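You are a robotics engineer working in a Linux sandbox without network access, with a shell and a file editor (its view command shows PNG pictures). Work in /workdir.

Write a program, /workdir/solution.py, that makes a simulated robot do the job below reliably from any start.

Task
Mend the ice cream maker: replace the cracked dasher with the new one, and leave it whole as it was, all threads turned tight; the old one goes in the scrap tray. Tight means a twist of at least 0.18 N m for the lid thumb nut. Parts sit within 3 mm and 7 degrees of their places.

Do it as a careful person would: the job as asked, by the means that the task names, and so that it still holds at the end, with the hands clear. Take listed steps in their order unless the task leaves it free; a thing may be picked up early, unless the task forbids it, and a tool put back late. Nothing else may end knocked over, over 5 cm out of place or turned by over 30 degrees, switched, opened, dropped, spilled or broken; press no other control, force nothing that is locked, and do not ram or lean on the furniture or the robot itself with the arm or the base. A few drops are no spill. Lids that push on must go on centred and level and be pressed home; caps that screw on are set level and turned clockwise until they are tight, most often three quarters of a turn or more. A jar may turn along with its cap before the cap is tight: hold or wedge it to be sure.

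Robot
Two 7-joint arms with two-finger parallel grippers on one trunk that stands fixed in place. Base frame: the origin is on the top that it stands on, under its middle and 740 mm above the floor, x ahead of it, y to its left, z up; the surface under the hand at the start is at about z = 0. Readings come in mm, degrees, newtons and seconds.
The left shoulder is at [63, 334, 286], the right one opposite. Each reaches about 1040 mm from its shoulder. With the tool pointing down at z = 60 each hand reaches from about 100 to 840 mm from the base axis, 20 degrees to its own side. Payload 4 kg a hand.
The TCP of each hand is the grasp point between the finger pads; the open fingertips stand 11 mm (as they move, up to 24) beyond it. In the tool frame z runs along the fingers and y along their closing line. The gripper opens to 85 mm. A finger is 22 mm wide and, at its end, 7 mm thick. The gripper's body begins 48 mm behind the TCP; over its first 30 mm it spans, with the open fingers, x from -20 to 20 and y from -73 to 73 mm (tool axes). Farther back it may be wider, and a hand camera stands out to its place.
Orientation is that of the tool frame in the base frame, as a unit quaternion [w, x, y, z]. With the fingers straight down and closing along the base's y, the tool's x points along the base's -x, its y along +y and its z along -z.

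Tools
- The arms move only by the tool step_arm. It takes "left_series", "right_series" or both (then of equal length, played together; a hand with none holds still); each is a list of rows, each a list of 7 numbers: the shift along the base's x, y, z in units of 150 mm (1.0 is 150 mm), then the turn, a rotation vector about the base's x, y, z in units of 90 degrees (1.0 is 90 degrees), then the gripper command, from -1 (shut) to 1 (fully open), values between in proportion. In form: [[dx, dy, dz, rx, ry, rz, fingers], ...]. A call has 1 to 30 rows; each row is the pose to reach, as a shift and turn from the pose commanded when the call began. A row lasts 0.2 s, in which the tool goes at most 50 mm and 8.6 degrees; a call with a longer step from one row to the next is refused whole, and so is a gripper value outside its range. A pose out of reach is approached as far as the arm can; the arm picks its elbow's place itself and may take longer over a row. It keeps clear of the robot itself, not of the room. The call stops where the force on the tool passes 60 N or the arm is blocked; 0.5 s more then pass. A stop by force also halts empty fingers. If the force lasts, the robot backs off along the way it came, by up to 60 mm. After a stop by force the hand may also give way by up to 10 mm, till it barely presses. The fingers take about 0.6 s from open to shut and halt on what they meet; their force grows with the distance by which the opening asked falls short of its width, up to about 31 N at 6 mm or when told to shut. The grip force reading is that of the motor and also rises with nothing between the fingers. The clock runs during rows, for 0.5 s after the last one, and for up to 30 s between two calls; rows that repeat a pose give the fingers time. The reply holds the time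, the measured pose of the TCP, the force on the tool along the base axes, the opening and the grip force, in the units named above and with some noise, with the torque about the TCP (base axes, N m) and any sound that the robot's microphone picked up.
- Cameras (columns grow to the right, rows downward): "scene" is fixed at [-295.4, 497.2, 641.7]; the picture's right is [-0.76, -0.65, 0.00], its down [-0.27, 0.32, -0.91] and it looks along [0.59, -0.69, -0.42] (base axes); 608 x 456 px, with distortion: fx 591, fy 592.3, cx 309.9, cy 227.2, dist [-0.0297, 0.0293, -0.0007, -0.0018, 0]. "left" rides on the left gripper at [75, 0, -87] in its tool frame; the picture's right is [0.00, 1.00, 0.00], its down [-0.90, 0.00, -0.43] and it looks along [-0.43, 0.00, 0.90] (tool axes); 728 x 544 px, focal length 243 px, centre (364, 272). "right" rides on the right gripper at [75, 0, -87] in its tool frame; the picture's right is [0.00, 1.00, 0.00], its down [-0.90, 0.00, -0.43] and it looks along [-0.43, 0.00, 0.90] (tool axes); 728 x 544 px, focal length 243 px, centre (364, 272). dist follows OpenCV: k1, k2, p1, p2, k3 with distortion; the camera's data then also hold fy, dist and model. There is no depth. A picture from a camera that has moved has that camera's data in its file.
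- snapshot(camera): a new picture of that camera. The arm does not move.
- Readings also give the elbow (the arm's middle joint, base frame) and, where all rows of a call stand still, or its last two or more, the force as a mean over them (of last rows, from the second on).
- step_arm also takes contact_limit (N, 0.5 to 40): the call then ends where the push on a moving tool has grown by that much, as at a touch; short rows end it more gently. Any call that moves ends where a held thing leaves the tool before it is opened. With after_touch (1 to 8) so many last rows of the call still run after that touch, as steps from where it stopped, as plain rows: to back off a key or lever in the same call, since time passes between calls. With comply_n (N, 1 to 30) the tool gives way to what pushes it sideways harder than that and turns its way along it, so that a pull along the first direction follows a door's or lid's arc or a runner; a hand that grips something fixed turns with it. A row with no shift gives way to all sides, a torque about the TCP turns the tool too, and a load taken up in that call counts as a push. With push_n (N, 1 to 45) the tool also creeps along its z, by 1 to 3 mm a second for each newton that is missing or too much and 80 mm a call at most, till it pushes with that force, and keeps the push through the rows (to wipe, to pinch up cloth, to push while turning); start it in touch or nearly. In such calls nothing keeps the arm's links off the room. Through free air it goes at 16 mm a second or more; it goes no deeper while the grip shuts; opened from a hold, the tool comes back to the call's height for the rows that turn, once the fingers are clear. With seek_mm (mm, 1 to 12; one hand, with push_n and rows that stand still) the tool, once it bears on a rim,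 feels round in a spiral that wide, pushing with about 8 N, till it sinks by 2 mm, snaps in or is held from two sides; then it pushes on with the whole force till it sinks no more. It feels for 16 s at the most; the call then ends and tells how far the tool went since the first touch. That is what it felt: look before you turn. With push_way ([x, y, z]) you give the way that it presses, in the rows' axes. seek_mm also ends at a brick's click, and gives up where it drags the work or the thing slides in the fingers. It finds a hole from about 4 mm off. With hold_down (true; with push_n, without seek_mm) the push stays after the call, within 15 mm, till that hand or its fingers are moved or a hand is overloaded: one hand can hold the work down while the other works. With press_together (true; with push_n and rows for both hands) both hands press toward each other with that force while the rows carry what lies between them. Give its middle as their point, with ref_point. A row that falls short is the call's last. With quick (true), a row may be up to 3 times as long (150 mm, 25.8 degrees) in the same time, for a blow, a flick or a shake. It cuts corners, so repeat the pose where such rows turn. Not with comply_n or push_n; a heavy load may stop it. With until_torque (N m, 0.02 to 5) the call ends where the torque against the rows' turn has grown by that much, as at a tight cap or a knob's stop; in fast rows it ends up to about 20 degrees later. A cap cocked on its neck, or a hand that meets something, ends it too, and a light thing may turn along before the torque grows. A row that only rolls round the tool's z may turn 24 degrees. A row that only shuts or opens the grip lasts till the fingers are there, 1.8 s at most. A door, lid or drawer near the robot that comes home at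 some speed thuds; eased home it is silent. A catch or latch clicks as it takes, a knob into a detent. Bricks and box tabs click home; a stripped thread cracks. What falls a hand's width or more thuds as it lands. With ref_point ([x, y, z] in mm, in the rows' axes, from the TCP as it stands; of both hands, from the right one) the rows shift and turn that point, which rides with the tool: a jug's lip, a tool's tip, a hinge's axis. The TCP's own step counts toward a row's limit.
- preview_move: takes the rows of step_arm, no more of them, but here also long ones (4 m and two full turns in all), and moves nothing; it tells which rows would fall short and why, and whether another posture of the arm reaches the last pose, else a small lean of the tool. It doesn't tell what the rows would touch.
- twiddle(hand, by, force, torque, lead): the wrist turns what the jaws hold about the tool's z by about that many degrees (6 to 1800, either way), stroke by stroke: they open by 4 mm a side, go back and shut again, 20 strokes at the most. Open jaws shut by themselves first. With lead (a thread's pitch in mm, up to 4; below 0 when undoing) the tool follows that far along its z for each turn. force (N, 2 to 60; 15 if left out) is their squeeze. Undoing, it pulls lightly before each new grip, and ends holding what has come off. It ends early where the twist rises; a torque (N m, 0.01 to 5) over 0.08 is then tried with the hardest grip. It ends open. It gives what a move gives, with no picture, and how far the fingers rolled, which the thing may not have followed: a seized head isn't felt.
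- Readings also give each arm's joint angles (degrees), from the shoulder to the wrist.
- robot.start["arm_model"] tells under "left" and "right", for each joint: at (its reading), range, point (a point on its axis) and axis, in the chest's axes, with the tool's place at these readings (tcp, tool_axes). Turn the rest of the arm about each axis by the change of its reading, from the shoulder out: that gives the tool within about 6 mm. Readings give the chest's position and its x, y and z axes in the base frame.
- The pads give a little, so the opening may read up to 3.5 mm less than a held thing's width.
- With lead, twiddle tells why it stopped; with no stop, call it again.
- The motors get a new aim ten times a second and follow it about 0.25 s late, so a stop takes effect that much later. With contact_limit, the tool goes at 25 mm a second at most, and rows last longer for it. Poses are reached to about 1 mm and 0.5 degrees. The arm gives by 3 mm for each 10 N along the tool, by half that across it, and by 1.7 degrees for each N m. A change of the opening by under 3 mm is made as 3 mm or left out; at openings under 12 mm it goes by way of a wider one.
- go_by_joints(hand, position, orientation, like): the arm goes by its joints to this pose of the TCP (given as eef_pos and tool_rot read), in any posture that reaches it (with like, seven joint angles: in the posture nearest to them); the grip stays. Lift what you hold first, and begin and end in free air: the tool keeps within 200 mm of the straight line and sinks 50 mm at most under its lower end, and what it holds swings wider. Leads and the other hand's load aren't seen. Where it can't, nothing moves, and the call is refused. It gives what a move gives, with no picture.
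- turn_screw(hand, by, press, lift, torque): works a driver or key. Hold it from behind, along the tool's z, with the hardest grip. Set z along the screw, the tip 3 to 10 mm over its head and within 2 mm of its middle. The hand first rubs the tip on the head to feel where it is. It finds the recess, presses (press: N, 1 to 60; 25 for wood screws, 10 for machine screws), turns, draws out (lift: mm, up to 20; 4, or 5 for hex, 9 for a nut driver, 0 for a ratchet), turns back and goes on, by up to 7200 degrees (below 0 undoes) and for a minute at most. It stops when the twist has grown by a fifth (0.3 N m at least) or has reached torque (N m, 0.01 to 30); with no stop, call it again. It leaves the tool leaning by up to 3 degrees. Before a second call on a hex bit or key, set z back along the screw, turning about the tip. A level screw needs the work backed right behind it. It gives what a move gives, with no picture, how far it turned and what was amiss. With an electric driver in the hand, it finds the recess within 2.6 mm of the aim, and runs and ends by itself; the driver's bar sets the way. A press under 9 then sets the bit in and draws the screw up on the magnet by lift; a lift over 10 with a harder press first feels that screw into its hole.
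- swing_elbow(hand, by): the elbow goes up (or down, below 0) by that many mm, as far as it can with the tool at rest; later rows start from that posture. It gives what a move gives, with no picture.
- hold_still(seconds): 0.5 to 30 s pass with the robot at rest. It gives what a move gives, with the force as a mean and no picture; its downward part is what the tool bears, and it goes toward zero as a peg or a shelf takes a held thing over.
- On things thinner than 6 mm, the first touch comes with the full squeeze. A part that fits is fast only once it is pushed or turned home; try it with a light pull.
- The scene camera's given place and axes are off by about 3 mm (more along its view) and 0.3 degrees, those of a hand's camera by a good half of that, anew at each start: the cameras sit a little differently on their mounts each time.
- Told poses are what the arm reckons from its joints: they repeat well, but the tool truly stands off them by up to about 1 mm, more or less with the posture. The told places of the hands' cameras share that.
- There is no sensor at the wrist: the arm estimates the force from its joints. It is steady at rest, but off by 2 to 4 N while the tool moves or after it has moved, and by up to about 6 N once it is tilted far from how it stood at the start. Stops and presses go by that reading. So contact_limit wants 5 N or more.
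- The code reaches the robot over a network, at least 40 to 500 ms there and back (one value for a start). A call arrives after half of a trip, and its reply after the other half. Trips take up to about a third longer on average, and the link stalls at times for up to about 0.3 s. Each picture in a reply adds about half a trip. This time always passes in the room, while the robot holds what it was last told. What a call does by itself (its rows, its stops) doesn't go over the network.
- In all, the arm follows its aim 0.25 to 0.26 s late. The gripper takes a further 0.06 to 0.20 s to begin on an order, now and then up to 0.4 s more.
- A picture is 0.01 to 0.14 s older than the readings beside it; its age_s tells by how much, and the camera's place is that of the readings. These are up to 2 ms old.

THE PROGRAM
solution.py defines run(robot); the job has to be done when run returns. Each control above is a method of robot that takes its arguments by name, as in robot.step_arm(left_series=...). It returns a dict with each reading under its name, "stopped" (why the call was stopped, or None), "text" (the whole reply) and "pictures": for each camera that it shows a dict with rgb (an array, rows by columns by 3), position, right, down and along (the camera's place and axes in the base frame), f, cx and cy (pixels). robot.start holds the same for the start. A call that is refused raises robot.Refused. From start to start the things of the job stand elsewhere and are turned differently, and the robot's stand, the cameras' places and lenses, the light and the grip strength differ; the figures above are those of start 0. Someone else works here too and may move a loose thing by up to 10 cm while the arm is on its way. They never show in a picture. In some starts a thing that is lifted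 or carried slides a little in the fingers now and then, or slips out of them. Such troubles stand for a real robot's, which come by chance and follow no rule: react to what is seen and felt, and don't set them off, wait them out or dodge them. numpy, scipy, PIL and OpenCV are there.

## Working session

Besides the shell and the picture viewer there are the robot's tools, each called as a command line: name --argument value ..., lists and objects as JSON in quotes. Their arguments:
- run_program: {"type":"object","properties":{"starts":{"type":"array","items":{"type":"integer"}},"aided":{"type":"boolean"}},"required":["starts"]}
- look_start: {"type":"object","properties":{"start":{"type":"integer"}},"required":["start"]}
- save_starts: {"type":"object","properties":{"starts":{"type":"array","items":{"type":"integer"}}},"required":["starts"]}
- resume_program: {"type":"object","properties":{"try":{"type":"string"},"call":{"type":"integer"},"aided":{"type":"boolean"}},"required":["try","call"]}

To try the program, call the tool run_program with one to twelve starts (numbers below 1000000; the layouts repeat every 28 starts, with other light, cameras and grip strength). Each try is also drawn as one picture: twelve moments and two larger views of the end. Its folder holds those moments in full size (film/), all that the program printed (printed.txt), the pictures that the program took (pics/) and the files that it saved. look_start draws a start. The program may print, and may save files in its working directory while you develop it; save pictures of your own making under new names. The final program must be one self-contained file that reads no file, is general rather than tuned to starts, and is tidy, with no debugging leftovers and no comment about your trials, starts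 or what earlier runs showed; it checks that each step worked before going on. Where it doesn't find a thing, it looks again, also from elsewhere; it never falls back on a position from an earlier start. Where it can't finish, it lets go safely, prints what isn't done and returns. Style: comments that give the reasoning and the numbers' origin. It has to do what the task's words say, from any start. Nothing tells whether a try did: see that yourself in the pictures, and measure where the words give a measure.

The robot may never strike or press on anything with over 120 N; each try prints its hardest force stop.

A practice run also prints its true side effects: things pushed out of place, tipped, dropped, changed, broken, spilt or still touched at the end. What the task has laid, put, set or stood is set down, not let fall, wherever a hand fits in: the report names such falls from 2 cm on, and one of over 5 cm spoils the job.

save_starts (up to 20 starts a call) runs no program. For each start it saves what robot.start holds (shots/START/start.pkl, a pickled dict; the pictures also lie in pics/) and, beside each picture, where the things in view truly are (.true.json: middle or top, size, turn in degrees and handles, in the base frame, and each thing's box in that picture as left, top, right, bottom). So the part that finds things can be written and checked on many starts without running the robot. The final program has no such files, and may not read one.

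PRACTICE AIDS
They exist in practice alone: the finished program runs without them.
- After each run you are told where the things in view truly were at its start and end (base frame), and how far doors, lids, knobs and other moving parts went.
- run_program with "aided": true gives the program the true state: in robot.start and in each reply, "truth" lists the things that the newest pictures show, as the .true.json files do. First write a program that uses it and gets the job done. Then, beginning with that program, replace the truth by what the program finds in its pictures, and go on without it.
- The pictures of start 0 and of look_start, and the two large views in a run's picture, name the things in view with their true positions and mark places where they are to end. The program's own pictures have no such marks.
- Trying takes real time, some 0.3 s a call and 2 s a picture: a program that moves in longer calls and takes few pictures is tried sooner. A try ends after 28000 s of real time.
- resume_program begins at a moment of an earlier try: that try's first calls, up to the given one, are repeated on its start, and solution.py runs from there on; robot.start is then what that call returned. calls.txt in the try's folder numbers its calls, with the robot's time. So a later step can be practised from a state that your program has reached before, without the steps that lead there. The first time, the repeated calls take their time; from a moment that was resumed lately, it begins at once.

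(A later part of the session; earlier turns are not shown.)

resume_program --try "053_start212" --call 58 --aided true

```text
start 212: the program ran to its end; ended at 171 s after 1 calls; force stops 0; side effects: ic nut1 is still touched; picture: runs/058_start212/film.png
truly, at the start (base frame, mm): ice cream tub middle [240.0, -137.0, 68.0], turned -80.0 degrees; new dasher middle [241.0, -328.0, 82.0], turned -107.0 degrees; ice cream lid middle [240.0, -137.0, 134.0], turned -80.0 degrees; ice cream crank middle [244.0, -159.0, 176.0], turned -80.0 degrees; lid thumb nut middle [225.0, -50.0, 132.0], turned -80.0 degrees; lid thumb nut middle [255.0, -223.0, 132.0], turned -80.0 degrees; cracked dasher middle [240.0, -137.0, 94.0], turned -80.0 degrees; scrap top [465.0, 196.0, 4.0], turned -107.0 degrees; ice cream leaflet middle [531.0, -175.0, 133.0], turned -72.0 degrees; dasher holder middle [241.0, -328.0, 11.0], turned -107.0 degrees; scrap tray middle [465.0, 196.0, 15.0], turned -107.0 degrees
truly, at the end (base frame, mm): ice cream tub middle [223.0, -133.0, 68.0], turned -96.0 degrees; new dasher middle [241.0, -328.0, 82.0], turned -107.0 degrees; ice cream lid middle [223.0, -133.0, 134.0], turned -96.0 degrees; ice cream crank middle [174.0, 45.0, 23.0], turned -135.0 degrees; lid thumb nut middle [231.0, -45.0, 132.0], turned -94.0 degrees; lid thumb nut middle [310.0, 60.0, 72.0], turned -74.0 degrees; cracked dasher middle [223.0, -132.0, 94.0], turned -94.0 degrees; scrap top [465.0, 196.0, 4.0], turned -107.0 degrees; scrap tray middle [465.0, 196.0, 15.0], turned -107.0 degrees; ice cream leaflet middle [531.0, -175.0, 133.0], turned -72.0 degrees; dasher holder middle [241.0, -328.0, 11.0], turned -107.0 degrees
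[309.9  59.7  88.5] 60.1 f [ 0.2 -0.4  2.1] gap 26.9 [ 57.1  35.9  -0.1 100.7   0.2  43.3   2.8] None [250.4, 330.2, 400.4]
[(' tub', [223.0, -133.0, 68.0], -96.0, 0), (' lid', [223.0, -133.0, 134.0], -96.0, 0), (' nut', [231.0, -45.0, 132.0], -94.0, 0), (' nut', [310.0, 60.0, 72.0], -74.0, 8)]
```

```bash
cd /workdir && bash dev/build.sh && md5sum solution.py dev/final_a.py && cat dev/src/00_head.py dev/src/10_things.py dev/src/20_arm.py
```

```text
7f4ef9407dfe61b2ba73e4a939744d2d  solution.py
7f4ef9407dfe61b2ba73e4a939744d2d  dev/final_a.py
"""Mend the ice cream maker: replace the cracked dasher with the new one.

The order is the leaflet's, backwards and then forwards: crank, thumb nuts and lid come off and
wait on the table, the cracked dasher is laid in the scrap tray, the new one is stood in the can,
and lid, nuts and crank go back on.

Every thing is a model of a few boxes and cylinders. The models serve to find the things in the
pictures, to fit their outlines for an exact place, and to keep the arms clear of them. The hand
looks before each grip and before each setting down, and goes the last stretch by touch. A step
that meets something unexpected raises Trouble and is planned anew from what is seen then.

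Units are mm, degrees and newtons; poses are 4 x 4 matrices, in the base frame unless told otherwise.
"""
from functools import cache
from itertools import product, repeat

import cv2
import numpy as np
from numpy.linalg import inv, norm
from scipy.ndimage import gaussian_filter1d
from scipy.spatial import ConvexHull
from scipy.spatial.transform import Rotation


class Trouble(Exception):
    """A step did not go as expected; the text says what was seen or felt."""


# ---------------------------------------------------------------------------------------- poses

def motion(way, rotation):
    """The pose that turns by a rotation vector and then shifts; stacks of them give a stack."""
    way, rotation = np.broadcast_arrays(way, np.radians(rotation))
    pose = np.tile(np.eye(4), (*way.shape[:-1], 1, 1))
    pose[..., :3, 3] = way
    pose[..., :3, :3] = Rotation.from_rotvec(rotation.reshape(-1, 3).copy()).as_matrix().reshape(*way.shape, 3)
    return pose


def shift(x=0.0, y=0.0, z=0.0):
    return motion(np.stack(np.broadcast_arrays(x, y, z), -1), np.zeros(3))


def turn(x=0.0, y=0.0, z=0.0):
    return motion(np.zeros(3), np.stack(np.broadcast_arrays(x, y, z), -1))


def apply(pose, points):
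    """Points carried along by one pose, or by each of a stack of poses."""
    return points @ np.swapaxes(pose[..., :3, :3], -1, -2) + pose[..., None, :3, 3]


def yaw_of(pose):
    return np.degrees(np.arctan2(pose[..., 1, 0], pose[..., 0, 0]))


def lean_of(tools):
    """How far tool poses lean from pointing straight down."""
    return np.degrees(np.arccos(np.clip(-tools[..., 2, 2], -1, 1)))


def tilt_between(one, other):
    """How far one pose is tipped against another, whatever their yaws."""
    return np.degrees(np.arccos(np.clip(one[2, :3] @ other[2, :3], -1, 1)))


def difference(start, end):
    """The shift and the rotation vector, in base axes, that lead from one pose to another."""
    rotation = Rotation.from_matrix(end[:3, :3] @ start[:3, :3].T)
    return end[:3, 3] - start[:3, 3], rotation.as_rotvec(degrees=True)


def apart(one, other, mm, degrees):
    step, rotation = difference(one, other)
    return norm(step) > mm or norm(rotation) > degrees


DOWN = np.diag([-1.0, 1.0, -1.0, 1.0])  # fingers straight down, closing along y


# --------------------------------------------------------------------------------------- things

# GLOSSY is the top of something black, which can mirror the lamp; PLAIN pieces are not looked for.
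WHITE, PALE, PRINTED, GREY, BLACK, GLOSSY, RED, YELLOW, PINE, PLAIN = range(10)


class Piece:
    """A box or an upright cylinder of one colour, in the frame of the thing it belongs to.

    `hollow` makes a vessel of it, open at the top: the thickness of its wall and of its floor.
    """

    def __init__(self, colour, is_round, half, pose, hollow=None):
        self.colour, self.is_round, self.half, self.pose = colour, is_round, np.array(half, float), pose
        self.hollow = hollow

    def distance(self, points):
        """Distance of points (in the piece's own frame) from its surface, negative inside."""
        over = np.abs(points) - self.half
        if self.is_round:
            over = np.stack([np.hypot(points[..., 0], points[..., 1]) - self.half[0], over[..., 2]], -1)
        distance = norm(np.maximum(over, 0), axis=-1) + np.minimum(over.max(-1), 0)
        if self.hollow:
            wall, floor = self.hollow
            to_wall = -over[..., :-1].max(-1) - wall
            to_wall = np.where(to_wall > 0, np.hypot(to_wall, np.maximum(over[..., -1], 0)), to_wall)
            return np.maximum(distance, np.minimum(to_wall, points[..., 2] + self.half[2] - floor))
        return distance

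    def hit(self, eye, rays):
        """At what multiple of its length each ray from the eye meets the piece; infinite if never."""
        rays = np.where(rays == 0, 1e-9, rays)
        middle, spread = -eye / rays, self.half / np.abs(rays)
        if self.is_round:
            square = (rays[:, :2] ** 2).sum(1, keepdims=True)
            middle[:, :2] = nearest = -rays[:, :2] @ eye[:2, None] / square
            chord = nearest ** 2 + (self.half[0] ** 2 - eye[:2] @ eye[:2]) / square
            spread[:, :2] = np.sign(chord) * np.sqrt(np.abs(chord))
        enter, leave = (middle - spread).max(1), (middle + spread).min(1)
        is_open = self.distance(eye + enter[:, None] * rays) > 0.01 if self.hollow else False
        return np.where((enter > 0) & (enter < leave), np.where(is_open, leave, enter), np.inf)

    def edges(self):
        """Rows for points along the edges: place, the two faces' normals, radius and inner depth.

        The flanks of a cylinder depend on the view: they are points of its axis, with a radius.
        """
        axes, depth = np.eye(3), np.median(self.half)
        spacing = max(2.5, depth / 10)

        def along(axis):
            count = int(2 * self.half[axis] / spacing) + 1
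            return np.outer((2 * np.arange(count) + 1) / count - 1, self.half * axes[axis])

        if self.is_round:
            angles = np.linspace(0, 2 * np.pi, int(2 * np.pi * self.half[0] / spacing), endpoint=False)
            sides = np.stack([np.cos(angles), np.sin(angles), 0 * angles], 1)
            rows = [((side + end) * self.half, side, end, 0) for side in sides for end in (axes[2], -axes[2])]
            rows += [(point, axes[0], side, self.half[0]) for point in along(2) for side in (axes[1], -axes[1])]
        else:
            rows = [(point + (first + second) * self.half, first, second, 0) for k in range(3) for point in along(k)
                    for first in (axes[k - 1], -axes[k - 1]) for second in (axes[k - 2], -axes[k - 2])]
        return np.array([np.r_[(*row, depth)] for row in rows])


def box(colour, xs, ys, zs, pose=np.eye(4), hollow=None):
    low, high = np.array([xs, ys, zs], float).T
    return Piece(colour, False, (high - low) / 2, pose @ shift(*(high + low) / 2), hollow)


def cylinder(colour, radius, zs, x=0.0, y=0.0, hollow=None):
    return Piece(colour, True, (radius, radius, (zs[1] - zs[0]) / 2), shift(x, y, np.mean(zs)), hollow)


# The sizes are measured in the hand cameras' pictures. Each origin lies in the underside; x runs
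# along the ears of tub and lid, the crank's arm, the dasher's paddle and the long side of the rest.
STUD_X = 88.0
TUB = [cylinder(PALE, 70.2, (0, 114.6), hollow=(19, 18)), cylinder(PLAIN, 52, (17, 114), hollow=(1, 1)),
       box(PALE, (65, 101.5), (-13.8, 13.8), (96, 114.6)), box(PALE, (-101.5, -65), (-13.8, 13.8), (96, 114.6)),
       cylinder(PLAIN, 3, (115, 135), STUD_X), cylinder(PLAIN, 3, (115, 135), -STUD_X)]
LID = [cylinder(PALE, 70, (0, 5)), box(PALE, (-102.2, 102.2), (-14.1, 14.1), (0, 5)), cylinder(PALE, 18, (5, 38))]
NUT = [cylinder(BLACK, 14, (8.7, 20)), cylinder(BLACK, 9, (0, 8.7))]
CRANK = [box(RED, (-15.7, 15.7), (-15.7, 15.7), (0, 20.7)), box(RED, (0, 60.5), (-6.5, 6.5), (14, 21)),
         cylinder(WHITE, 8.5, (21, 43), 52)]
HOLDER = [box(PINE, (-54.7, 54.7), (-34.7, 34.7), (0, 21))]
TRAY = [box(GREY, (-94.5, 94.5), (-64.5, 64.5), (0, 30), hollow=(1, 4)),  # it widens toward its rim
        *[box(GREY, (-half, half), (out - 5, out), (27, 30), turn(z=yaw + side))
          for yaw, half, out in ((0, 90, 69), (90, 60, 99)) for side in (0, 180)]]
LEAFLET = [box(PRINTED, (-210, 210), (0, 303), (0, 2), shift(y=-95) @ turn(x=61)),
           box(PRINTED, (-210, 210), (-96, 96), (0, 3)),
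           box(PLAIN, (-205, 205), (-68, 85), (0, 45))]  # so that nothing is taken to lie under it


def dasher(colour):
    return [cylinder(colour, 5, (2, 135)), box(colour, (-3.5, 3.5), (-3.5, 3.5), (135, 151.5)),
            *[box(colour, (x - 4.8, x + 4.8), (-1.9, 1.9), (16.3, 87.7)) for x in (-43, 43)],
            *[box(colour, (-47.8, 47.8), (-1.9, 1.9), (z - 4.2, z + 4.2)) for z in (20.5, 52, 83.5)]]


PINCH = 10.0  # the middle of the closed pads' useful length lies this far beyond the TCP


class Grasp:
    """The ways to pinch a part at a point where it is `width` thick, as tool poses in its frame.

    The closing line lies level in the part at one of the yaws; the hand may lean any way about it.
    """

    def __init__(self, point, width, yaws, cost=0.0):
        self.width, self.cost = width, cost
        yaw, lean = np.array(list(product(yaws, range(0, 360, 10)))).T
        self.tools = shift(*point) @ turn(z=yaw) @ DOWN @ turn(y=lean) @ shift(z=-PINCH)


class Thing:
    """A rigid thing. It rests `on` another thing, in a hand or (None) freely in the room.

    tips: turns about x and y that give the stances in which it can lie on the table, handiest first.
    """

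    def __init__(self, name, pieces, on=None, local=None, tips=((0, 0),)):
        self.name, self.pieces, self.on, self.local = name, pieces, on, local
        self.lost = local is None  # then it has to be looked for, and its pose is only where it was last
        self.corners = np.vstack([apply(p.pose, np.array(list(product((-1, 1), repeat=3))) * p.half) for p in pieces])
        self.low, self.high = self.corners.min(0), self.corners.max(0)
        self.middle = (self.low + self.high) / 2
        axes = [np.linspace(a, b, int((b - a) / 20) + 2) for a, b in zip(self.low, self.high)]
        grid = np.array(list(product(*axes)))
        self.points = grid[self.distance(grid, np.eye(4)) < 8]  # a rough cloud for clearance checks
        self.stances = np.array([shift(z=-apply(turn(*tip), self.corners)[:, 2].min()) @ turn(*tip) for tip in tips])

    @property
    def pose(self):
        return self.local if self.on is None else self.on.pose @ self.local

    @property
    def root(self):
        """The thing that this one stands on, or else itself."""
        return self.on if isinstance(self.on, Thing) else self

    def rest(self, on, pose):
        self.on, self.local, self.lost = on, pose if on is None else inv(on.pose) @ pose, False

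    def centre(self, poses):
        return apply(poses, self.middle[None])[..., 0, :]

    def distance(self, points, pose=None):
        pose = self.pose if pose is None else pose
        return np.min([p.distance(apply(inv(pose @ p.pose), points)) for p in self.pieces], axis=0)


class Part(Thing):
    """A thing that is handled.

    seat: its place in the tub's frame; entry: how high over the seat it can first meet the machine;
    lift: the way up from the seat into free air; lean: how far the hand may lean to fit it;
    nudges: offsets to feel round with when it does not go in at once.
    """

    def __init__(self, name, pieces, on, seat, grasps, entry, lift, lean, nudges=(), tips=((0, 0),)):
        super().__init__(name, pieces, on, seat, tips)
        self.seat, self.grasps, self.entry, self.lift, self.lean = seat, grasps, entry, lift, lean
        self.nudges = [np.eye(4), np.eye(4), *nudges]  # the second try follows a new look
        self.width = grasps[0].width  # where it is being held
        self.origin = on, seat  # where it was taken from
        self.fell_from, self.threaded = None, pieces is NUT
        self.wound = 0.0  # degrees that a nut has been turned on


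def ring(radius, count):
    return [shift(radius * np.cos(a), radius * np.sin(a)) for a in np.linspace(0, 2 * np.pi, count, endpoint=False)]


def twists(*angles):
    return [turn(z=sign * angle) for angle in angles for sign in (1, -1)]


class World:
    """What is known of the things on the table."""

    def __init__(self):
        self.tub, self.holder = Thing('tub', TUB), Thing('dasher holder', HOLDER)
        self.tray, self.leaflet = Thing('scrap tray', TRAY), Thing('leaflet', LEAFLET)
        # The nudges are about as wide as each fit's play: 1.2 mm and 6 degrees for the crank's
        # square hole, 0.7 mm for a nut, 1 mm and 0.7 degrees for the lid, 3 mm for the dasher.
        self.crank = Part('crank', CRANK, self.tub, shift(z=153),
                          [Grasp((0, 0, 17), 32, (0, 180)), Grasp((52, 0, 35), 17, (0, 90, 180, 270), cost=4)],
                          entry=17, lift=60, lean=26, nudges=ring(1.6, 6) + twists(7) + ring(3.2, 12),
                          tips=[(0, 0), (0, -90), (90, 0), (-90, 0), (0, 18), (0, -159)])
        head = [Grasp((0, 0, 18.5), 28, range(0, 360, 30)),
                Grasp((0, 0, 6), 28, (0, 180), cost=4)]  # for a nut that lies upside down
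        self.nuts = [Part(name, NUT, self.tub, shift(x, 0, 121), head,
                          entry=14, lift=55, lean=14, nudges=ring(1, 6) + ring(2, 12) + ring(3, 18),
                          tips=[(0, 0), (0, 90), (0, 180), (0, 50)])
                     for name, x in (('first thumb nut', STUD_X), ('second thumb nut', -STUD_X))]
        self.lid = Part('lid', LID, self.tub, shift(z=115), [Grasp((0, 0, 26), 36, (90, -90, 60, -60, 120, -120))],
                        entry=55, lift=100, lean=26, nudges=ring(1.4, 6) + twists(0.9, 1.8) + ring(2.8, 12))
        shaft = [Grasp((0, 0, 124), 10, (90, -90)), Grasp((0, 0, 124), 10, (60, -60, 120, -120), cost=3),
                 Grasp((0, 0, 108), 10, (90, -90), cost=3)]
        lying = [(90, 0), (-90, 0), (82, 0), (-82, 0)]  # fingers that reach past the shaft need it a little raised
        self.old, self.new = (Part(name, dasher(colour), self.tub, shift(z=18), shaft, entry=97, lift=135, lean=75,
                                   nudges=ring(4, 6) + ring(8, 10), tips=lying)
                              for name, colour in (('cracked dasher', YELLOW), ('new dasher', WHITE)))
        self.new.on, self.new.local = self.holder, shift(z=6)
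        self.table = None  # the corners of its outline
        self.bases = [self.leaflet, self.tub, self.holder, self.tray]  # in the order in which they are looked for
        self.dashers = [self.old, self.new]
        self.parts = [self.crank, *self.nuts, self.lid, *self.dashers]
        self.things = self.bases + self.parts

    def placed(self):
        """The things that have been seen somewhere."""
        return [thing for thing in self.things if thing.root.local is not None]

    def settle(self, thing, pose):
        """Note the pose at which a thing was found, and what it rests on there."""
        if thing in (self.tub, self.lid) and thing.local is not None and pose[:3, 0] @ thing.pose[:3, 0] < 0:
            pose = pose @ turn(z=180)  # these look the same either way round
        if thing in self.nuts:  # it is round, so its x may be taken to point down as in its stances
            pose = pose @ turn(z=np.degrees(np.arctan2(-pose[2, 1], -pose[2, 0])))
        thing.rest(None, pose)
        if thing in self.parts:
            thing.fell_from = None
            off = inv(self.tub.pose @ thing.seat) @ pose
            in_tray = apply(inv(self.tray.pose) @ pose, thing.corners)
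            if norm(off[:2, 3]) < 12 and -6 < off[2, 3] < thing.entry + 5 and tilt_between(off, np.eye(4)) < 25:
                thing.rest(self.tub, pose)
            elif thing is self.new and norm((pose - self.holder.pose)[:3, 3]) < 12 and pose[2, 2] > 0.9:
                thing.rest(self.holder, pose)
            elif thing is self.old and (np.abs(in_tray) < self.tray.high + 2).all():
                thing.rest(self.tray, pose)
            thing.threaded = thing.threaded and thing.on is self.tub
            if thing.threaded:
                thing.local = thing.seat

# ----------------------------------------------------------------------------------------- arms

UPPER_ARM, FOREARM, HAND = 421.0, 314.0, 309.5  # from arm_model: shoulder, elbow, wrist, TCP
OPEN = 85.0
SPARE = 24.0  # the fingers pass a part opened so much wider than it is
TOUCH = 6.0  # N; the force estimate is off by up to 4 N in motion


class Arm:
    """One arm: its readings, its kinematics and its moves."""

    def __init__(self, robot, side):
        self.robot, self.side, self.sign = robot, side, 1 if side == 'left' else -1
        model, chest = robot.start['arm_model'][side], np.array(robot.start['chest position'])
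        self.model_joints, self.model_axes = np.array(model['at']), np.array(model['axis'])
        self.model_points = np.array(model['point']) + chest
        self.model_tool = shift(*np.array(model['tcp']) + chest)
        self.model_tool[:3, :3] = np.transpose(model['tool_axes'])
        stretched = self.forward(np.zeros((1, 7)))[1][0]
        self.shoulder = np.append(stretched[0, :2], stretched[1, 2])
        self.opening, self.load, self.glare = OPEN, None, 0.0
        self.read(robot.start)
        self.aim = self.pose.copy()  # the pose last commanded, from which the robot counts the rows

    @property
    def burden(self):
        """The part in the hand and its pose there."""
        return self.load, self.load and self.load.local

    def read(self, reply):
        w, x, y, z = reply[f'{self.side}_tool_rot']
        self.pose = shift(*reply[f'{self.side}_eef_pos'])
        self.pose[:3, :3] = Rotation.from_quat([x, y, z, w]).as_matrix()
        self.joints = np.array(reply[f'{self.side}_joint angles'])
        self.force = np.array(reply[f'{self.side}_wrist_force'])
        self.gap = reply[f'{self.side}_finger_gap']

    def forward(self, postures):
        """Tool poses and joint points for a stack of postures."""
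        carried, points = np.tile(np.eye(4), (len(postures), 1, 1)), []
        for axis, point, change in zip(self.model_axes, self.model_points, (postures - self.model_joints).T):
            points.append(apply(carried, point[None])[:, 0])
            step = np.tile(np.eye(4), (len(postures), 1, 1))
            step[:, :3, :3] = Rotation.from_rotvec(np.outer(change, axis), degrees=True).as_matrix()
            step[:, :3, 3] = point - step[:, :3, :3] @ point
            carried = carried @ step
        return carried @ self.model_tool, np.stack(points, 1)

    def inverse(self, poses, like=None):
        """Postures with the elbow straight up (third joint 0) for a stack of tool poses."""
        x, y, z = (poses[:, :3, 3] - HAND * poses[:, :3, 2] - self.shoulder).T
        out, heading = np.hypot(x, y), np.arctan2(y, x)
        cosine = (out * out + z * z - UPPER_ARM ** 2 - FOREARM ** 2) / (2 * UPPER_ARM * FOREARM)
        elbow = np.arccos(np.clip(cosine, -1, 1))
        pitch = np.arctan2(out, z) - np.arctan2(FOREARM * np.sin(elbow), UPPER_ARM + FOREARM * np.cos(elbow))
        forearm = Rotation.from_euler('ZY', np.stack([heading, pitch + elbow], 1))
        wrist = forearm.inv().as_matrix() @ poses[:, :3, :3] @ np.diag([-1, -1, 1])
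        # Of the wrist's two ways to get there, take the one nearer to `like`, or else the easier one.
        ways = []
        for way in (1, -1):
            twist = np.arctan2(way * wrist[:, 1, 2], way * wrist[:, 0, 2])
            bend = way * np.arccos(np.clip(wrist[:, 2, 2], -1, 1))
            roll = np.arctan2(way * wrist[:, 2, 1], -way * wrist[:, 2, 0])
            ways.append(np.degrees(np.stack([-self.sign * heading, pitch, 0 * pitch, elbow,
                                             self.sign * twist, bend, self.sign * roll], 1)))
        first, second = (self.strain(way) if like is None else np.abs(way - like)[:, 4] for way in ways)
        return np.where((first <= second)[:, None], *ways)

    @staticmethod
    def strain(postures):
        """A cost that grows toward the joints' limits and is infinite just short of them."""
        heading, _, _, elbow, twist, bend, roll = np.abs(postures).T
        roll = roll + np.minimum(twist, 40) / 2  # with a twisted forearm the roll drifts in straight moves
        cost = (np.maximum(elbow - 130, 0) / 8 + np.maximum(50 - elbow, 0) / 15 + np.maximum(25 - bend, 0) / 15
                + np.maximum(bend - 100, 0) / 15 + (roll / 150) ** 2 + twist / 150 + np.maximum(twist - 70, 0) / 20)
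        within = (heading < 150) & (elbow > 14) & (elbow < 143) & (twist < 150) & (bend < 114) & (roll < 166)
        return np.where(within, cost, np.inf)

    def call(self, control, **arguments):
        """Use a control of the robot, take its readings and see that the load is still there."""
        reply = control(**arguments)
        self.read(reply)
        self.aim = self.pose.copy()
        if self.load is not None and self.gap < self.load.width - 6:
            part, self.load = self.load, None
            part.on, part.local = part.origin
            part.lost, part.fell_from = True, self.pose[:3, 3]
            raise Trouble(f'the {part.name} slipped out of the fingers')
        if 'out of reach' in reply['text']:
            raise Trouble(f'the {self.side} arm fell short of its aim')
        return reply

    def step(self, way=(0, 0, 0), rotation=(0, 0, 0), mm=40.0, degrees=8.0, hold=0, **options):
        """Shift and turn in even rows of at most `mm` and `degrees`; True if an option stopped it."""
        count = int(max(norm(way) / mm, norm(rotation) / degrees)) + 1
        whole = np.append(np.divide(way, 150), np.divide(rotation, 90))
        rows = [[*map(float, whole * min((i + 1) / count, 1)), 2 * self.opening / OPEN - 1]
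                for i in range(count + hold)]
        aim = turn(*rotation) @ self.aim
        aim[:3, 3] = self.aim[:3, 3] + way
        stopped = self.call(self.robot.step_arm, **{f'{self.side}_series': rows}, **options)['stopped']
        if stopped and not options:
            raise Trouble(f'the {self.side} arm was stopped: {stopped}')
        if stopped:
            aim[2, 3] = self.pose[2, 3]
        if not apart(aim, self.pose, 5, 2):
            self.aim = aim
        return bool(stopped)

    def move(self, pose, **options):
        return self.step(*difference(self.aim, pose), **options)

    def feel(self, z, mm=5.0, beyond=0.0):
        """Go straight up or down to a height and a little `beyond` it, unless something is met.

        Gives how far short of the height the hand ends. An early stop counts only once it repeats,
        as the force estimate drifts. The stop comes 0.25 s late: rows of 2 mm add 8 N, of 5 mm 20 N.
        """
        way, short = np.sign(z - self.aim[2, 3]), np.inf
        while True:
            rest = abs(z + way * beyond - self.aim[2, 3])
            stopped = self.step((0, 0, way * min(rest, 28 * mm)), mm=mm, contact_limit=TOUCH)
            before, short = short, way * (z - self.pose[2, 3])
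            if short < 3 or before - short < 1:
                return short
            if stopped:
                mm = min(mm, 2.0)

    def roll(self, angle, rise=0.0, **options):
        """Turn the upright hand, anticlockwise seen from above. Faster rows would swing the elbow."""
        return self.step((0, 0, rise), (0, 0, angle), degrees=13, **options)

    def swing(self, first, last, pose):
        """Go by the joints from one posture to another, whose tool pose is given.

        The robot takes only ways that keep near the straight one, so a wide arc goes in halves.
        """
        middle = (first + last) / 2
        halfway = self.forward(middle[None])[0][0]
        way, rotation = difference(self.pose, pose)
        chord = turn(*rotation / 2) @ self.pose
        chord[:3, 3] = self.pose[:3, 3] + way / 2
        if not apart(halfway, chord, 80, 7):
            x, y, z, w = map(float, Rotation.from_matrix(pose[:3, :3]).as_quat())
            try:
                reply = self.call(self.robot.go_by_joints, hand=self.side, position=pose[:3, 3].tolist(),
                                  orientation=[w, x, y, z], like=last.tolist())
            except self.robot.Refused:
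                if not apart(halfway, chord, 12, 3):
                    self.move(pose)
                    return
            else:
                if reply['stopped'] or apart(self.pose, pose, 8, 4):
                    raise Trouble(f'the {self.side} arm did not arrive: {reply["stopped"]}')
                self.aim = pose.copy()
                return
        if np.abs(last - first).max() < 8:
            raise Trouble(f'the {self.side} arm cannot follow its way')
        self.swing(first, middle, halfway)
        self.swing(middle, last, pose)

    def jaws(self, opening):
        self.opening = opening
        self.step(hold=1)

    def grip(self, part):
        self.jaws(0)
        if abs(self.gap - part.width) > 4:  # the pads give by up to 3.5 mm
            found = self.gap
            self.jaws(part.width + SPARE)
            part.lost = True
            raise Trouble(f'the fingers closed to {found:.0f} mm instead of on the {part.name}')
```

```bash
cd /workdir && cat dev/src/40_plan.py
```

```text
# ------------------------------------------------------------------------------------- planning

# Balls (x, y, z, radius in the tool frame) round the half-open fingers, the gripper's body,
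# the camera on its bracket and the wrist.
HAND_BALLS = np.array([(0, 34, 8, 16), (0, -34, 8, 16), (0, 46, -22, 20), (0, -46, -22, 20),
                       (0, 50, -60, 26), (0, -50, -60, 26), (0, 0, -85, 42), (0, 0, -130, 46),
                       (80, 20, -100, 29), (80, -20, -100, 29), (45, 0, -125, 26),
                       (0, 0, -185, 72), (0, 0, -250, 52)], float)
LINK_RADIUS = 55.0
# The arms' columns, and the camera mast that leans back from between them.
COLUMNS = [cylinder(PALE, 50, (0, 340), 60, y) for y in (330, -330)]
MAST = [cylinder(PLAIN, 65, (0, 130)), box(PLAIN, (-22, 22), (-22, 22), (0, 800), shift(15) @ turn(y=-12.5))]
TRUNK = Thing('trunk', COLUMNS + MAST, local=np.eye(4))
WRIST_FLIP = 50.0  # degrees; postures further apart than this are not joined by a straight move
STEEPEST = 75.0  # degrees; the most that a hand may lean
HOVER = 60.0  # a hand this high over its work has it in the middle of its picture
PEEK = shift(x=-100)  # the lid hides the tub from the camera unless the hand stands back so far


def insets(points, corners):
    """How far points lie within each side of a convex outline whose corners run anticlockwise."""
    sides = np.roll(corners, -1, axis=0) - corners
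    inward = sides[:, ::-1] * [-1, 1] / norm(sides, axis=1)[:, None]
    return points[..., :2] @ inward.T - (corners * inward).sum(1)


def finger_points(width):
    """Points on the fingers, from shut on a width to open round it. From 7 mm at the tip they thicken 1 in 2."""
    tip, inner, outer = fingertip(width), width / 2 + 3, (width + SPARE) / 2 + 7
    profile = [(inner, tip), (inner, tip - 18), (outer, tip), *[(outer + 1 + up / 2, tip - up) for up in (6, 12, 20)]]
    return np.array([(x, side * y, z) for x in (-11, 0, 11) for side in (1, -1) for y, z in profile])


def lean_cost(tools, limit):
    """What it costs to lean the hand, the more so if one finger is lower than the other."""
    lean = lean_of(tools)
    cost = lean / 25 + (np.maximum(lean - 45, 0) / 12) ** 2 + 5 * np.abs(tools[..., 2, 1])
    return np.where(lean < limit, cost, np.inf)


class Planner:
    """Chooses hands, grasps, places and ways that are within reach and clear of everything."""

    def __init__(self, world, arms):
        self.world, self.arms, self.last = world, arms, None
        self.doubt = 0.0  # so much chance is added to the costs, so that a plan that failed is not repeated
        self.blocked = []  # tool poses that a hand did not reach, as something unseen was in the way

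    def other(self, arm):
        return self.arms[arm is self.arms[0]]

    @staticmethod
    def balls(arm, postures, part=None, held=None):
        """Centres (per posture) and radii of balls round an arm, its hand and the part it holds."""
        tools, joints = arm.forward(postures)
        upper_arm, forearm = (np.linspace(joints[:, k], joints[:, k + 2], 7, axis=1) for k in (1, 3))
        centres = [apply(tools, HAND_BALLS[:, :3]), upper_arm[:, 3:], forearm[:, 1:]]
        radii = [HAND_BALLS[:, 3], np.full(10, LINK_RADIUS)]
        if part is not None:
            centres.append(apply(tools @ held, part.points))
            radii.append(np.full(len(part.points), 4.0))
        return np.concatenate(centres, 1), np.concatenate(radii)

    def clearance(self, balls, ignore=()):
        """For each posture, the least distance of its balls from the things on the table."""
        centres, radii = balls
        things = [thing for thing in self.world.placed()
                  if thing not in ignore and thing.root not in ignore and not isinstance(thing.on, Arm)]
        return (np.min([thing.distance(centres) for thing in things + [TRUNK]], axis=0) - radii).min(-1)

    def room(self, balls, ignore=()):
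        """Like clearance, with the table itself and a wall along its edge behind the leaflet."""
        centres, radii = balls
        room = np.minimum(self.clearance(balls, ignore), (centres[..., 2] - radii).min(-1))
        if self.world.leaflet.local is None:
            return room
        corners = self.world.table
        wall = np.argmax((corners - np.roll(corners, -1, axis=0)) @ self.world.leaflet.pose[:2, 0])
        return np.minimum(room, (insets(centres, corners)[..., wall] - radii).min(-1))

    def fingers_fit(self, tools, width, part):
        """Whether the fingertips have room at each tool pose, the part itself aside."""
        return self.room((apply(tools, finger_points(width)), 0.0), [part]) > 1

    def rests(self, arm):
        """Where an idle arm may wait, and its balls there; further outward it leaves the other more room."""
        outward, out = np.array([(0, 190), (0, 300), (35, 220), (60, 290), (85, 340)]).T
        poses = shift(*arm.shoulder[:2]) @ turn(z=arm.sign * outward) @ shift(out, 0, 400) @ turn(z=180) @ DOWN
        centres, radii = self.balls(arm, arm.inverse(poses))
        room = self.room((centres, radii), self.world.parts)
        free = room >= min(40, room[:2].min())
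        return poses[free], (centres[free], radii)

    @staticmethod
    def between(balls, others):
        """The gap between two arms, for each posture of the one and each of the other."""
        gaps = norm(balls[0][:, None, :, None] - others[0][:, None], axis=-1)
        return (gaps - balls[1][:, None] - others[1]).min((2, 3))

    def cost(self, arm, tools, lift=0.0, part=None, held=None, base=None):
        """How awkward it is to work on a part at each tool pose, coming and going from `lift` above it.

        If the part is `held` (its pose in the hand), it has to keep clear of all but its base, too.
        """
        high = arm.inverse(shift(z=lift) @ tools)
        low = arm.inverse(tools, high)
        cost = np.where(np.abs(high - low).max(1) < WRIST_FLIP, self.doubt * RANDOM.random(len(tools)), np.inf)
        for tool in self.blocked:
            cost += 8 * (norm((tools - tool)[:, :3, 3], axis=1) < 20) * (np.abs(tools[:, :3, 1] @ tool[:3, 1]) > 0.8)
        others = self.rests(self.other(arm))[1]
        for postures, height in ((low, 0), (high, lift)):
            cost += arm.strain(postures) / 2
            fit = np.isfinite(cost)
            if fit.any():
                centres, radii = self.balls(arm, postures[fit])
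                gaps = self.between((centres, radii), others)
                first = 0 if height else 2  # at work the fingertips are checked apart
                room = self.room((centres[:, first:], radii[first:]), [part])
                if held is not None:
                    points = apply(shift(z=height) @ tools[fit] @ held, part.points)
                    room = np.minimum(room, self.clearance((points, 4.0), [part, base]))
                cost[fit] += np.where((room > 6) & (gaps.max(1) > 25),
                                      np.maximum(30 - room, 0) / 15 + (gaps < 60).sum(1) / 8, np.inf)
        return cost

    def goal(self, arm, part, held, width, base, places, costs):
        """The best of some places on a base (None: the table) for a part held so, and its cost."""
        fitting = base is self.world.tub
        lift = part.lift if fitting else HOVER
        tools = (places if base is None else base.pose @ places) @ inv(held)
        costs = costs + lean_cost(tools, part.lean if fitting else STEEPEST)
        likely = np.argsort(costs + arm.strain(arm.inverse(tools)))[:40]
        places, tools, costs = places[likely], tools[likely], costs[likely]
        costs = costs + self.cost(arm, tools, lift, part, held, base)
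        if fitting and part is self.world.lid:
            costs += self.cost(arm, shift(z=lift) @ tools @ PEEK, 0, part, held) / 4
        costs[~self.fingers_fit(shift(z=3) @ tools, width, part)] = np.inf
        return places[costs.argmin()], costs.min()

    def bounds(self, part, grips, base, places, costs):
        """For each grip, the least that it can cost to put a part at one of some places."""
        return (costs + lean_cost(places @ grips[:, None], part.lean if base is self.world.tub else STEEPEST)).min(1)

    def grips(self, part, grasp, pose):
        """A grasp's tool poses that come from above, each drawn back until the hand has room, and their costs."""
        limit = 3 if part.threaded else part.lean if part.on is self.world.tub else STEEPEST
        costs = grasp.cost + lean_cost(pose @ grasp.tools, limit)
        grips = grasp.tools[np.isfinite(costs), None] @ shift(z=-np.arange(18))
        free = self.fingers_fit(pose @ grips, grasp.width, part)
        free &= (part.distance(apply(grips, finger_points(grasp.width)), np.eye(4)) > 1).all(-1)
        free &= (part.distance(apply(grips, HAND_BALLS[2:, :3]), np.eye(4)) > HAND_BALLS[2:, 3]).all(-1)
        some = np.flatnonzero(free.any(1))
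        back = free[some].argmax(1)
        return grips[some, back], costs[np.isfinite(costs)][some] + back / 5

    def carry(self, part, base, places, costs):
        """The hand, its pose in the part's frame and the width to take a part by, so that it can be put
        at one of the places; None if there is no such way."""
        choices = []
        if isinstance(part.on, Arm):
            choices.append((0.0, 0.0, part.on, inv(part.local), part.width))
        for grasp in [] if choices else part.grasps:
            grips, own = self.grips(part, grasp, part.pose)
            bounds = self.bounds(part, grips, base, places, costs)
            for arm in self.arms if len(grips) else []:
                taking = self.cost(arm, part.pose @ grips, part.lift if part.on is self.world.tub else HOVER, part)
                taking += own + (arm is not self.last) / 2 + 5 * arm.glare
                if part in self.world.nuts and self.world.tub in (part.on, base):
                    taking += self.sweep(arm, part)[2]
                choices += zip(taking + bounds, taking, repeat(arm), grips, repeat(grasp.width))
        best, least = None, np.inf
        for bound, taking, arm, grip, width in sorted(choices, key=lambda choice: choice[0])[:150]:
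            if bound < least:
                cost = taking + self.goal(arm, part, inv(grip), width, base, places, costs)[1]
                if cost < least:
                    best, least = (arm, grip, width), cost
        return best

    def sweep(self, arm, nut):
        """The widest range of the hand's yaw that is free over a nut's stud, and its cost."""
        tool = shift(*(self.world.tub.pose @ nut.seat @ nut.grasps[0].tools[0])[:3, 3])
        heading = -arm.sign * arm.inverse((tool @ DOWN)[None])[0, 0]
        yaws = heading + np.arange(-160, 161, 10)  # the last joint is at 0 with the camera outward
        costs = self.cost(arm, tool @ turn(z=yaws + 180) @ DOWN, nut.lift, nut)
        edges = np.flatnonzero(np.diff(np.r_[0, np.isfinite(costs), 0])).reshape(-1, 2)
        first, end = max(edges, key=lambda edge: edge[1] - edge[0], default=(0, 0))
        if end - first < 13:  # strokes under 120 degrees leave no margin at their ends
            return 0.0, 0.0, np.inf
        return yaws[first], yaws[end - 1], costs[first:end].min() + 33 / (end - first)

    def spots(self, part, stance):
        """Free places on the table for a part in a stance, and their costs: the nearer the tub, the better."""
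        x, y, yaw = np.array(list(product(range(160, 760, 30), range(-690, 691, 30), range(0, 360, 45)))).T
        places = shift(x, y) @ turn(z=yaw) @ stance
        outline = apply(places, part.points[ConvexHull(apply(stance, part.points)[:, :2]).vertices])
        inside = insets(outline, self.world.table).min((1, 2)) > 50
        places, outline = places[inside], outline[inside]
        outline = np.concatenate([outline, (outline + part.centre(places)[:, None]) / 2], axis=1)
        room = np.min([self.clearance((outline + (0, 0, z), 0.0), [part]) for z in (0, 100)], axis=0)  # ears overhang
        way = norm(part.centre(places)[:, :2] - self.world.tub.pose[:2, 3], axis=1)
        costs = np.where(room > 20, np.maximum(70 - room, 0) / 25 + way / 180, np.inf)
        best = np.argsort(costs)[:900]
        return places[best], costs[best]

    def onward(self, part, places, goals):
        """What it costs, at each of some places of one stance, to take a part anew and bring it to a goal."""
        costs = np.full(len(places), 30.0)
        for grasp, goal in product(part.grasps, goals):
            grips, own = self.grips(part, grasp, places[0])
            likely = np.argsort(own + self.bounds(part, grips, *goal))[:6] if len(grips) else []
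            for arm, best in product(self.arms, likely):
                cost = own[best] + self.goal(arm, part, inv(grips[best]), grasp.width, *goal)[1]
                better = costs > cost + 1
                if better.any():
                    taking = self.cost(arm, places[better] @ grips[best], HOVER, part)
                    costs[better] = np.minimum(costs[better], cost + taking)
        return costs

    def shove(self, part):
        """A hand, a pose for its shut fingers behind a part and a level way to push it into the open; or None."""
        points, corners = apply(part.pose, part.points), apply(part.pose, part.corners)
        floor, lift = max(corners[:, 2].min(), 0), corners[:, 2].max() + 40
        points[:, 2] = np.maximum(points[:, 2], floor + 10)
        yaw, lean = np.array(list(product(range(0, 360, 15), range(-48, 61, 12)))).T
        hands = turn(z=yaw) @ DOWN @ turn(y=lean) @ shift(z=-fingertip(0))
        hands[:, :3, 3] += part.centre(part.pose) * (1, 1, 0)
        hands[:, 2, 3] += floor + 3 + 11 * np.abs(hands[:, 2, 0])  # the fingertips' lower corner stays 3 mm up
        best, least = None, np.inf
        for way in np.array(ring(45, 16))[:, :3, 3] if floor < 8 else []:
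            room = self.clearance((points + np.linspace(0, 1, 5)[:, None, None] * way, 0.0), [part])
            if room.min() < min(room[0], 10) - 3 or insets(points + way, self.world.table).min() < 30:
                continue
            starts = shift(*np.outer(way, np.linspace(-3, 0, 30))) @ hands[:, None]
            touching = (part.distance(apply(starts, finger_points(0))) < 1).any(-1)
            tools = starts[np.arange(len(hands)), touching.argmax(1) - 1]
            worth = min(room[-1], 60) / 10 - norm(points.mean(0) + way - (400, 0, 0)) / 40  # room, and easy reach
            costs = np.where(touching.any(1), lean_cost(tools, STEEPEST) - worth, np.inf)
            for arm in self.arms:
                both = costs + sum(np.where(self.fingers_fit(poses, 0, part), self.cost(arm, poses, lift, part), np.inf)
                                   for poses in (tools, shift(*way) @ tools))
                if both.min() < least:
                    best, least = (arm, tools[both.argmin()], lift, way), both.min()
        return best

    def outlook(self, point, height, views):
        """A hand, and a pose for it at about that height, that shows a point from a new side; or None."""
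        x, y, z, yaw = np.array([(*step[:2, 3], z, yaw) for radius in (110, 220, 330) for step in ring(radius, 8)
                                 for z in (0, 70, 140) for yaw in range(0, 360, 45)]).T
        tools = shift(point[0] + x, point[1] + y, height + z) @ turn(z=yaw) @ DOWN
        right, down, along = apply(inv(tools @ CAMERA), point[None])[:, 0].T
        # The fingers fill the picture's lower part, and its borders would cut a thing off.
        unseen = (down > 0.15 * along) | (down < -0.7 * along) | (np.abs(right) > along)
        distances = [norm((tools @ CAMERA - view.camera)[:, :2, 3], axis=1) for view in views]
        novelty = np.min(distances, axis=0, initial=200)
        costs = np.hypot(x, y) / 40 + z / 40 + 8 * unseen - novelty / 40
        costs = np.array([costs + self.cost(arm, tools, 0, *arm.burden) + 5 * arm.glare + 3 * bool(arm.load)
                          + (arm is not self.last) for arm in self.arms])
        side, best = np.unravel_index(costs.argmin(), costs.shape)
        return (self.arms[side], tools[best]) if np.isfinite(costs[side, best]) else None

    def route(self, arm, target):
        """The way to a pose in free air: how far to rise straight, then the postures to pass."""
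        other = self.other(arm)
        others = self.balls(other, other.joints[None], *other.burden)
        rises = (40, 80, 130, 190, 260)
        upright, end = arm.inverse(arm.pose[None], arm.joints)[0], arm.inverse(target[None])[0]
        starts, lower = [(0, arm.joints)], upright
        for rise in rises:
            higher = arm.inverse((shift(z=rise) @ arm.pose)[None], lower)
            if np.isinf(arm.strain(higher)[0]) or np.abs(higher - lower).max() > WRIST_FLIP:
                break
            lower = higher[0]
            starts.append((rise, lower))
        # Detours: high in front of the arm, above the target, or with the shoulder raised.
        middles = arm.inverse(np.array([shift(*arm.shoulder[:2]) @ shift(out, 0, z) @ DOWN
                                        for out, z in ((400, 340), (500, 380), (330, 460))]))
        middles[:, [0, 6]] = (upright + end)[[0, 6]] / 2
        raised = -np.eye(7)[1]
        middles = [(300, posture) for posture in (*middles, arm.joints + 20 * raised)]
        ends = [(rise + 20, arm.inverse((shift(z=rise) @ target)[None], end)[0]) for rise in rises]
        ends += [(100 + 8 * angle, end + angle * raised) for angle in (12, 24, 36)]
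        # If those fail: along the fingers, and by way of chance postures.
        ends += [(700 + back, arm.inverse((target @ shift(z=-back))[None], end)[0]) for back in (60, 130)]
        chance = np.linspace(upright, end, 120) + 15 * raised + RANDOM.normal(0, (25, 15, 0, 20, 30, 30, 30), (120, 7))
        middles += [(1500, posture) for posture in chance[np.isfinite(arm.strain(chance))]]
        ends = [stop for stop in ends if np.isfinite(arm.strain(stop[1][None])[0])]
        ways = [[stop for stop in (*way, (0, end)) if stop] for way in product(starts, [None] + middles, [None] + ends)]

        def gaps(postures):
            balls = self.balls(arm, postures, *arm.burden)
            return np.minimum(self.room(balls), self.between(balls, others)[:, 0])

        @cache
        def spare(first, last):
            """How much more than 25 mm a leg keeps clear. Near its ends, a way need be no wider than they are."""
            postures = np.linspace(first, last, 40)
            track = arm.forward(postures)[0][:, :2, 3]
            near = ramp(norm(track[:, None] - [arm.pose[:2, 3], target[:2, 3]], axis=2), 150, 50)
            found, wanted = gaps(postures), 25 - (near * np.maximum(29 - given, 0)).max(1)
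            if arm.load:  # a part is best carried over the table
                found = np.minimum(found, np.maximum(insets(track, self.world.table).min(1) + 200 * near.max(1), 6))
            return np.where(found < np.minimum(wanted, 5), -np.inf, found - wanted).min()

        given, best, most = gaps(np.array([arm.joints, end])), None, -np.inf
        for way in sorted(ways, key=lambda way: sum(stop[0] for stop in way)):
            if most > (0 if sum(stop[0] for stop in way) < 1500 else -15):
                break
            legs = [(tuple(a[1]), tuple(b[1])) for a, b in zip(way, way[1:])]
            if all(spare(*leg) > most + 3 for leg in legs):
                best, most = way, min(spare(*leg) for leg in legs)
        if best is None or given[1] < 0:
            raise Trouble(f'the {arm.side} arm has no free way')
        return best[0][0], [posture for _, posture in best]

    def travel(self, arm, target):
        if apart(arm.pose, target, 25, 12):
            rise, postures = self.route(arm, target)
            if rise:
                arm.step((0, 0, rise))
            poses = [*arm.forward(np.array(postures))[0][1:-1], target]
            for first, last, pose in zip(postures, postures[1:], poses):
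                arm.swing(first, last, pose)
        elif apart(arm.pose, target, 3, 1.5):
            arm.move(target)

    def go(self, arm, target):
        """Bring a hand to a pose in free air, with the other arm out of its way."""
        other, self.last = self.other(arm), arm
        poses = np.array([shift(z=rise) @ pose for pose in (arm.pose, target) for rise in (-60, 0, 100)])
        rests, others = self.rests(other)
        gaps = self.between(self.balls(arm, arm.inverse(poses), *arm.burden), others).min(0)
        good = rests[gaps >= min(60, gaps.max())]
        if all(apart(other.pose, pose, 20, 20) for pose in good):
            self.travel(other, good[0])
        self.travel(arm, target)
```

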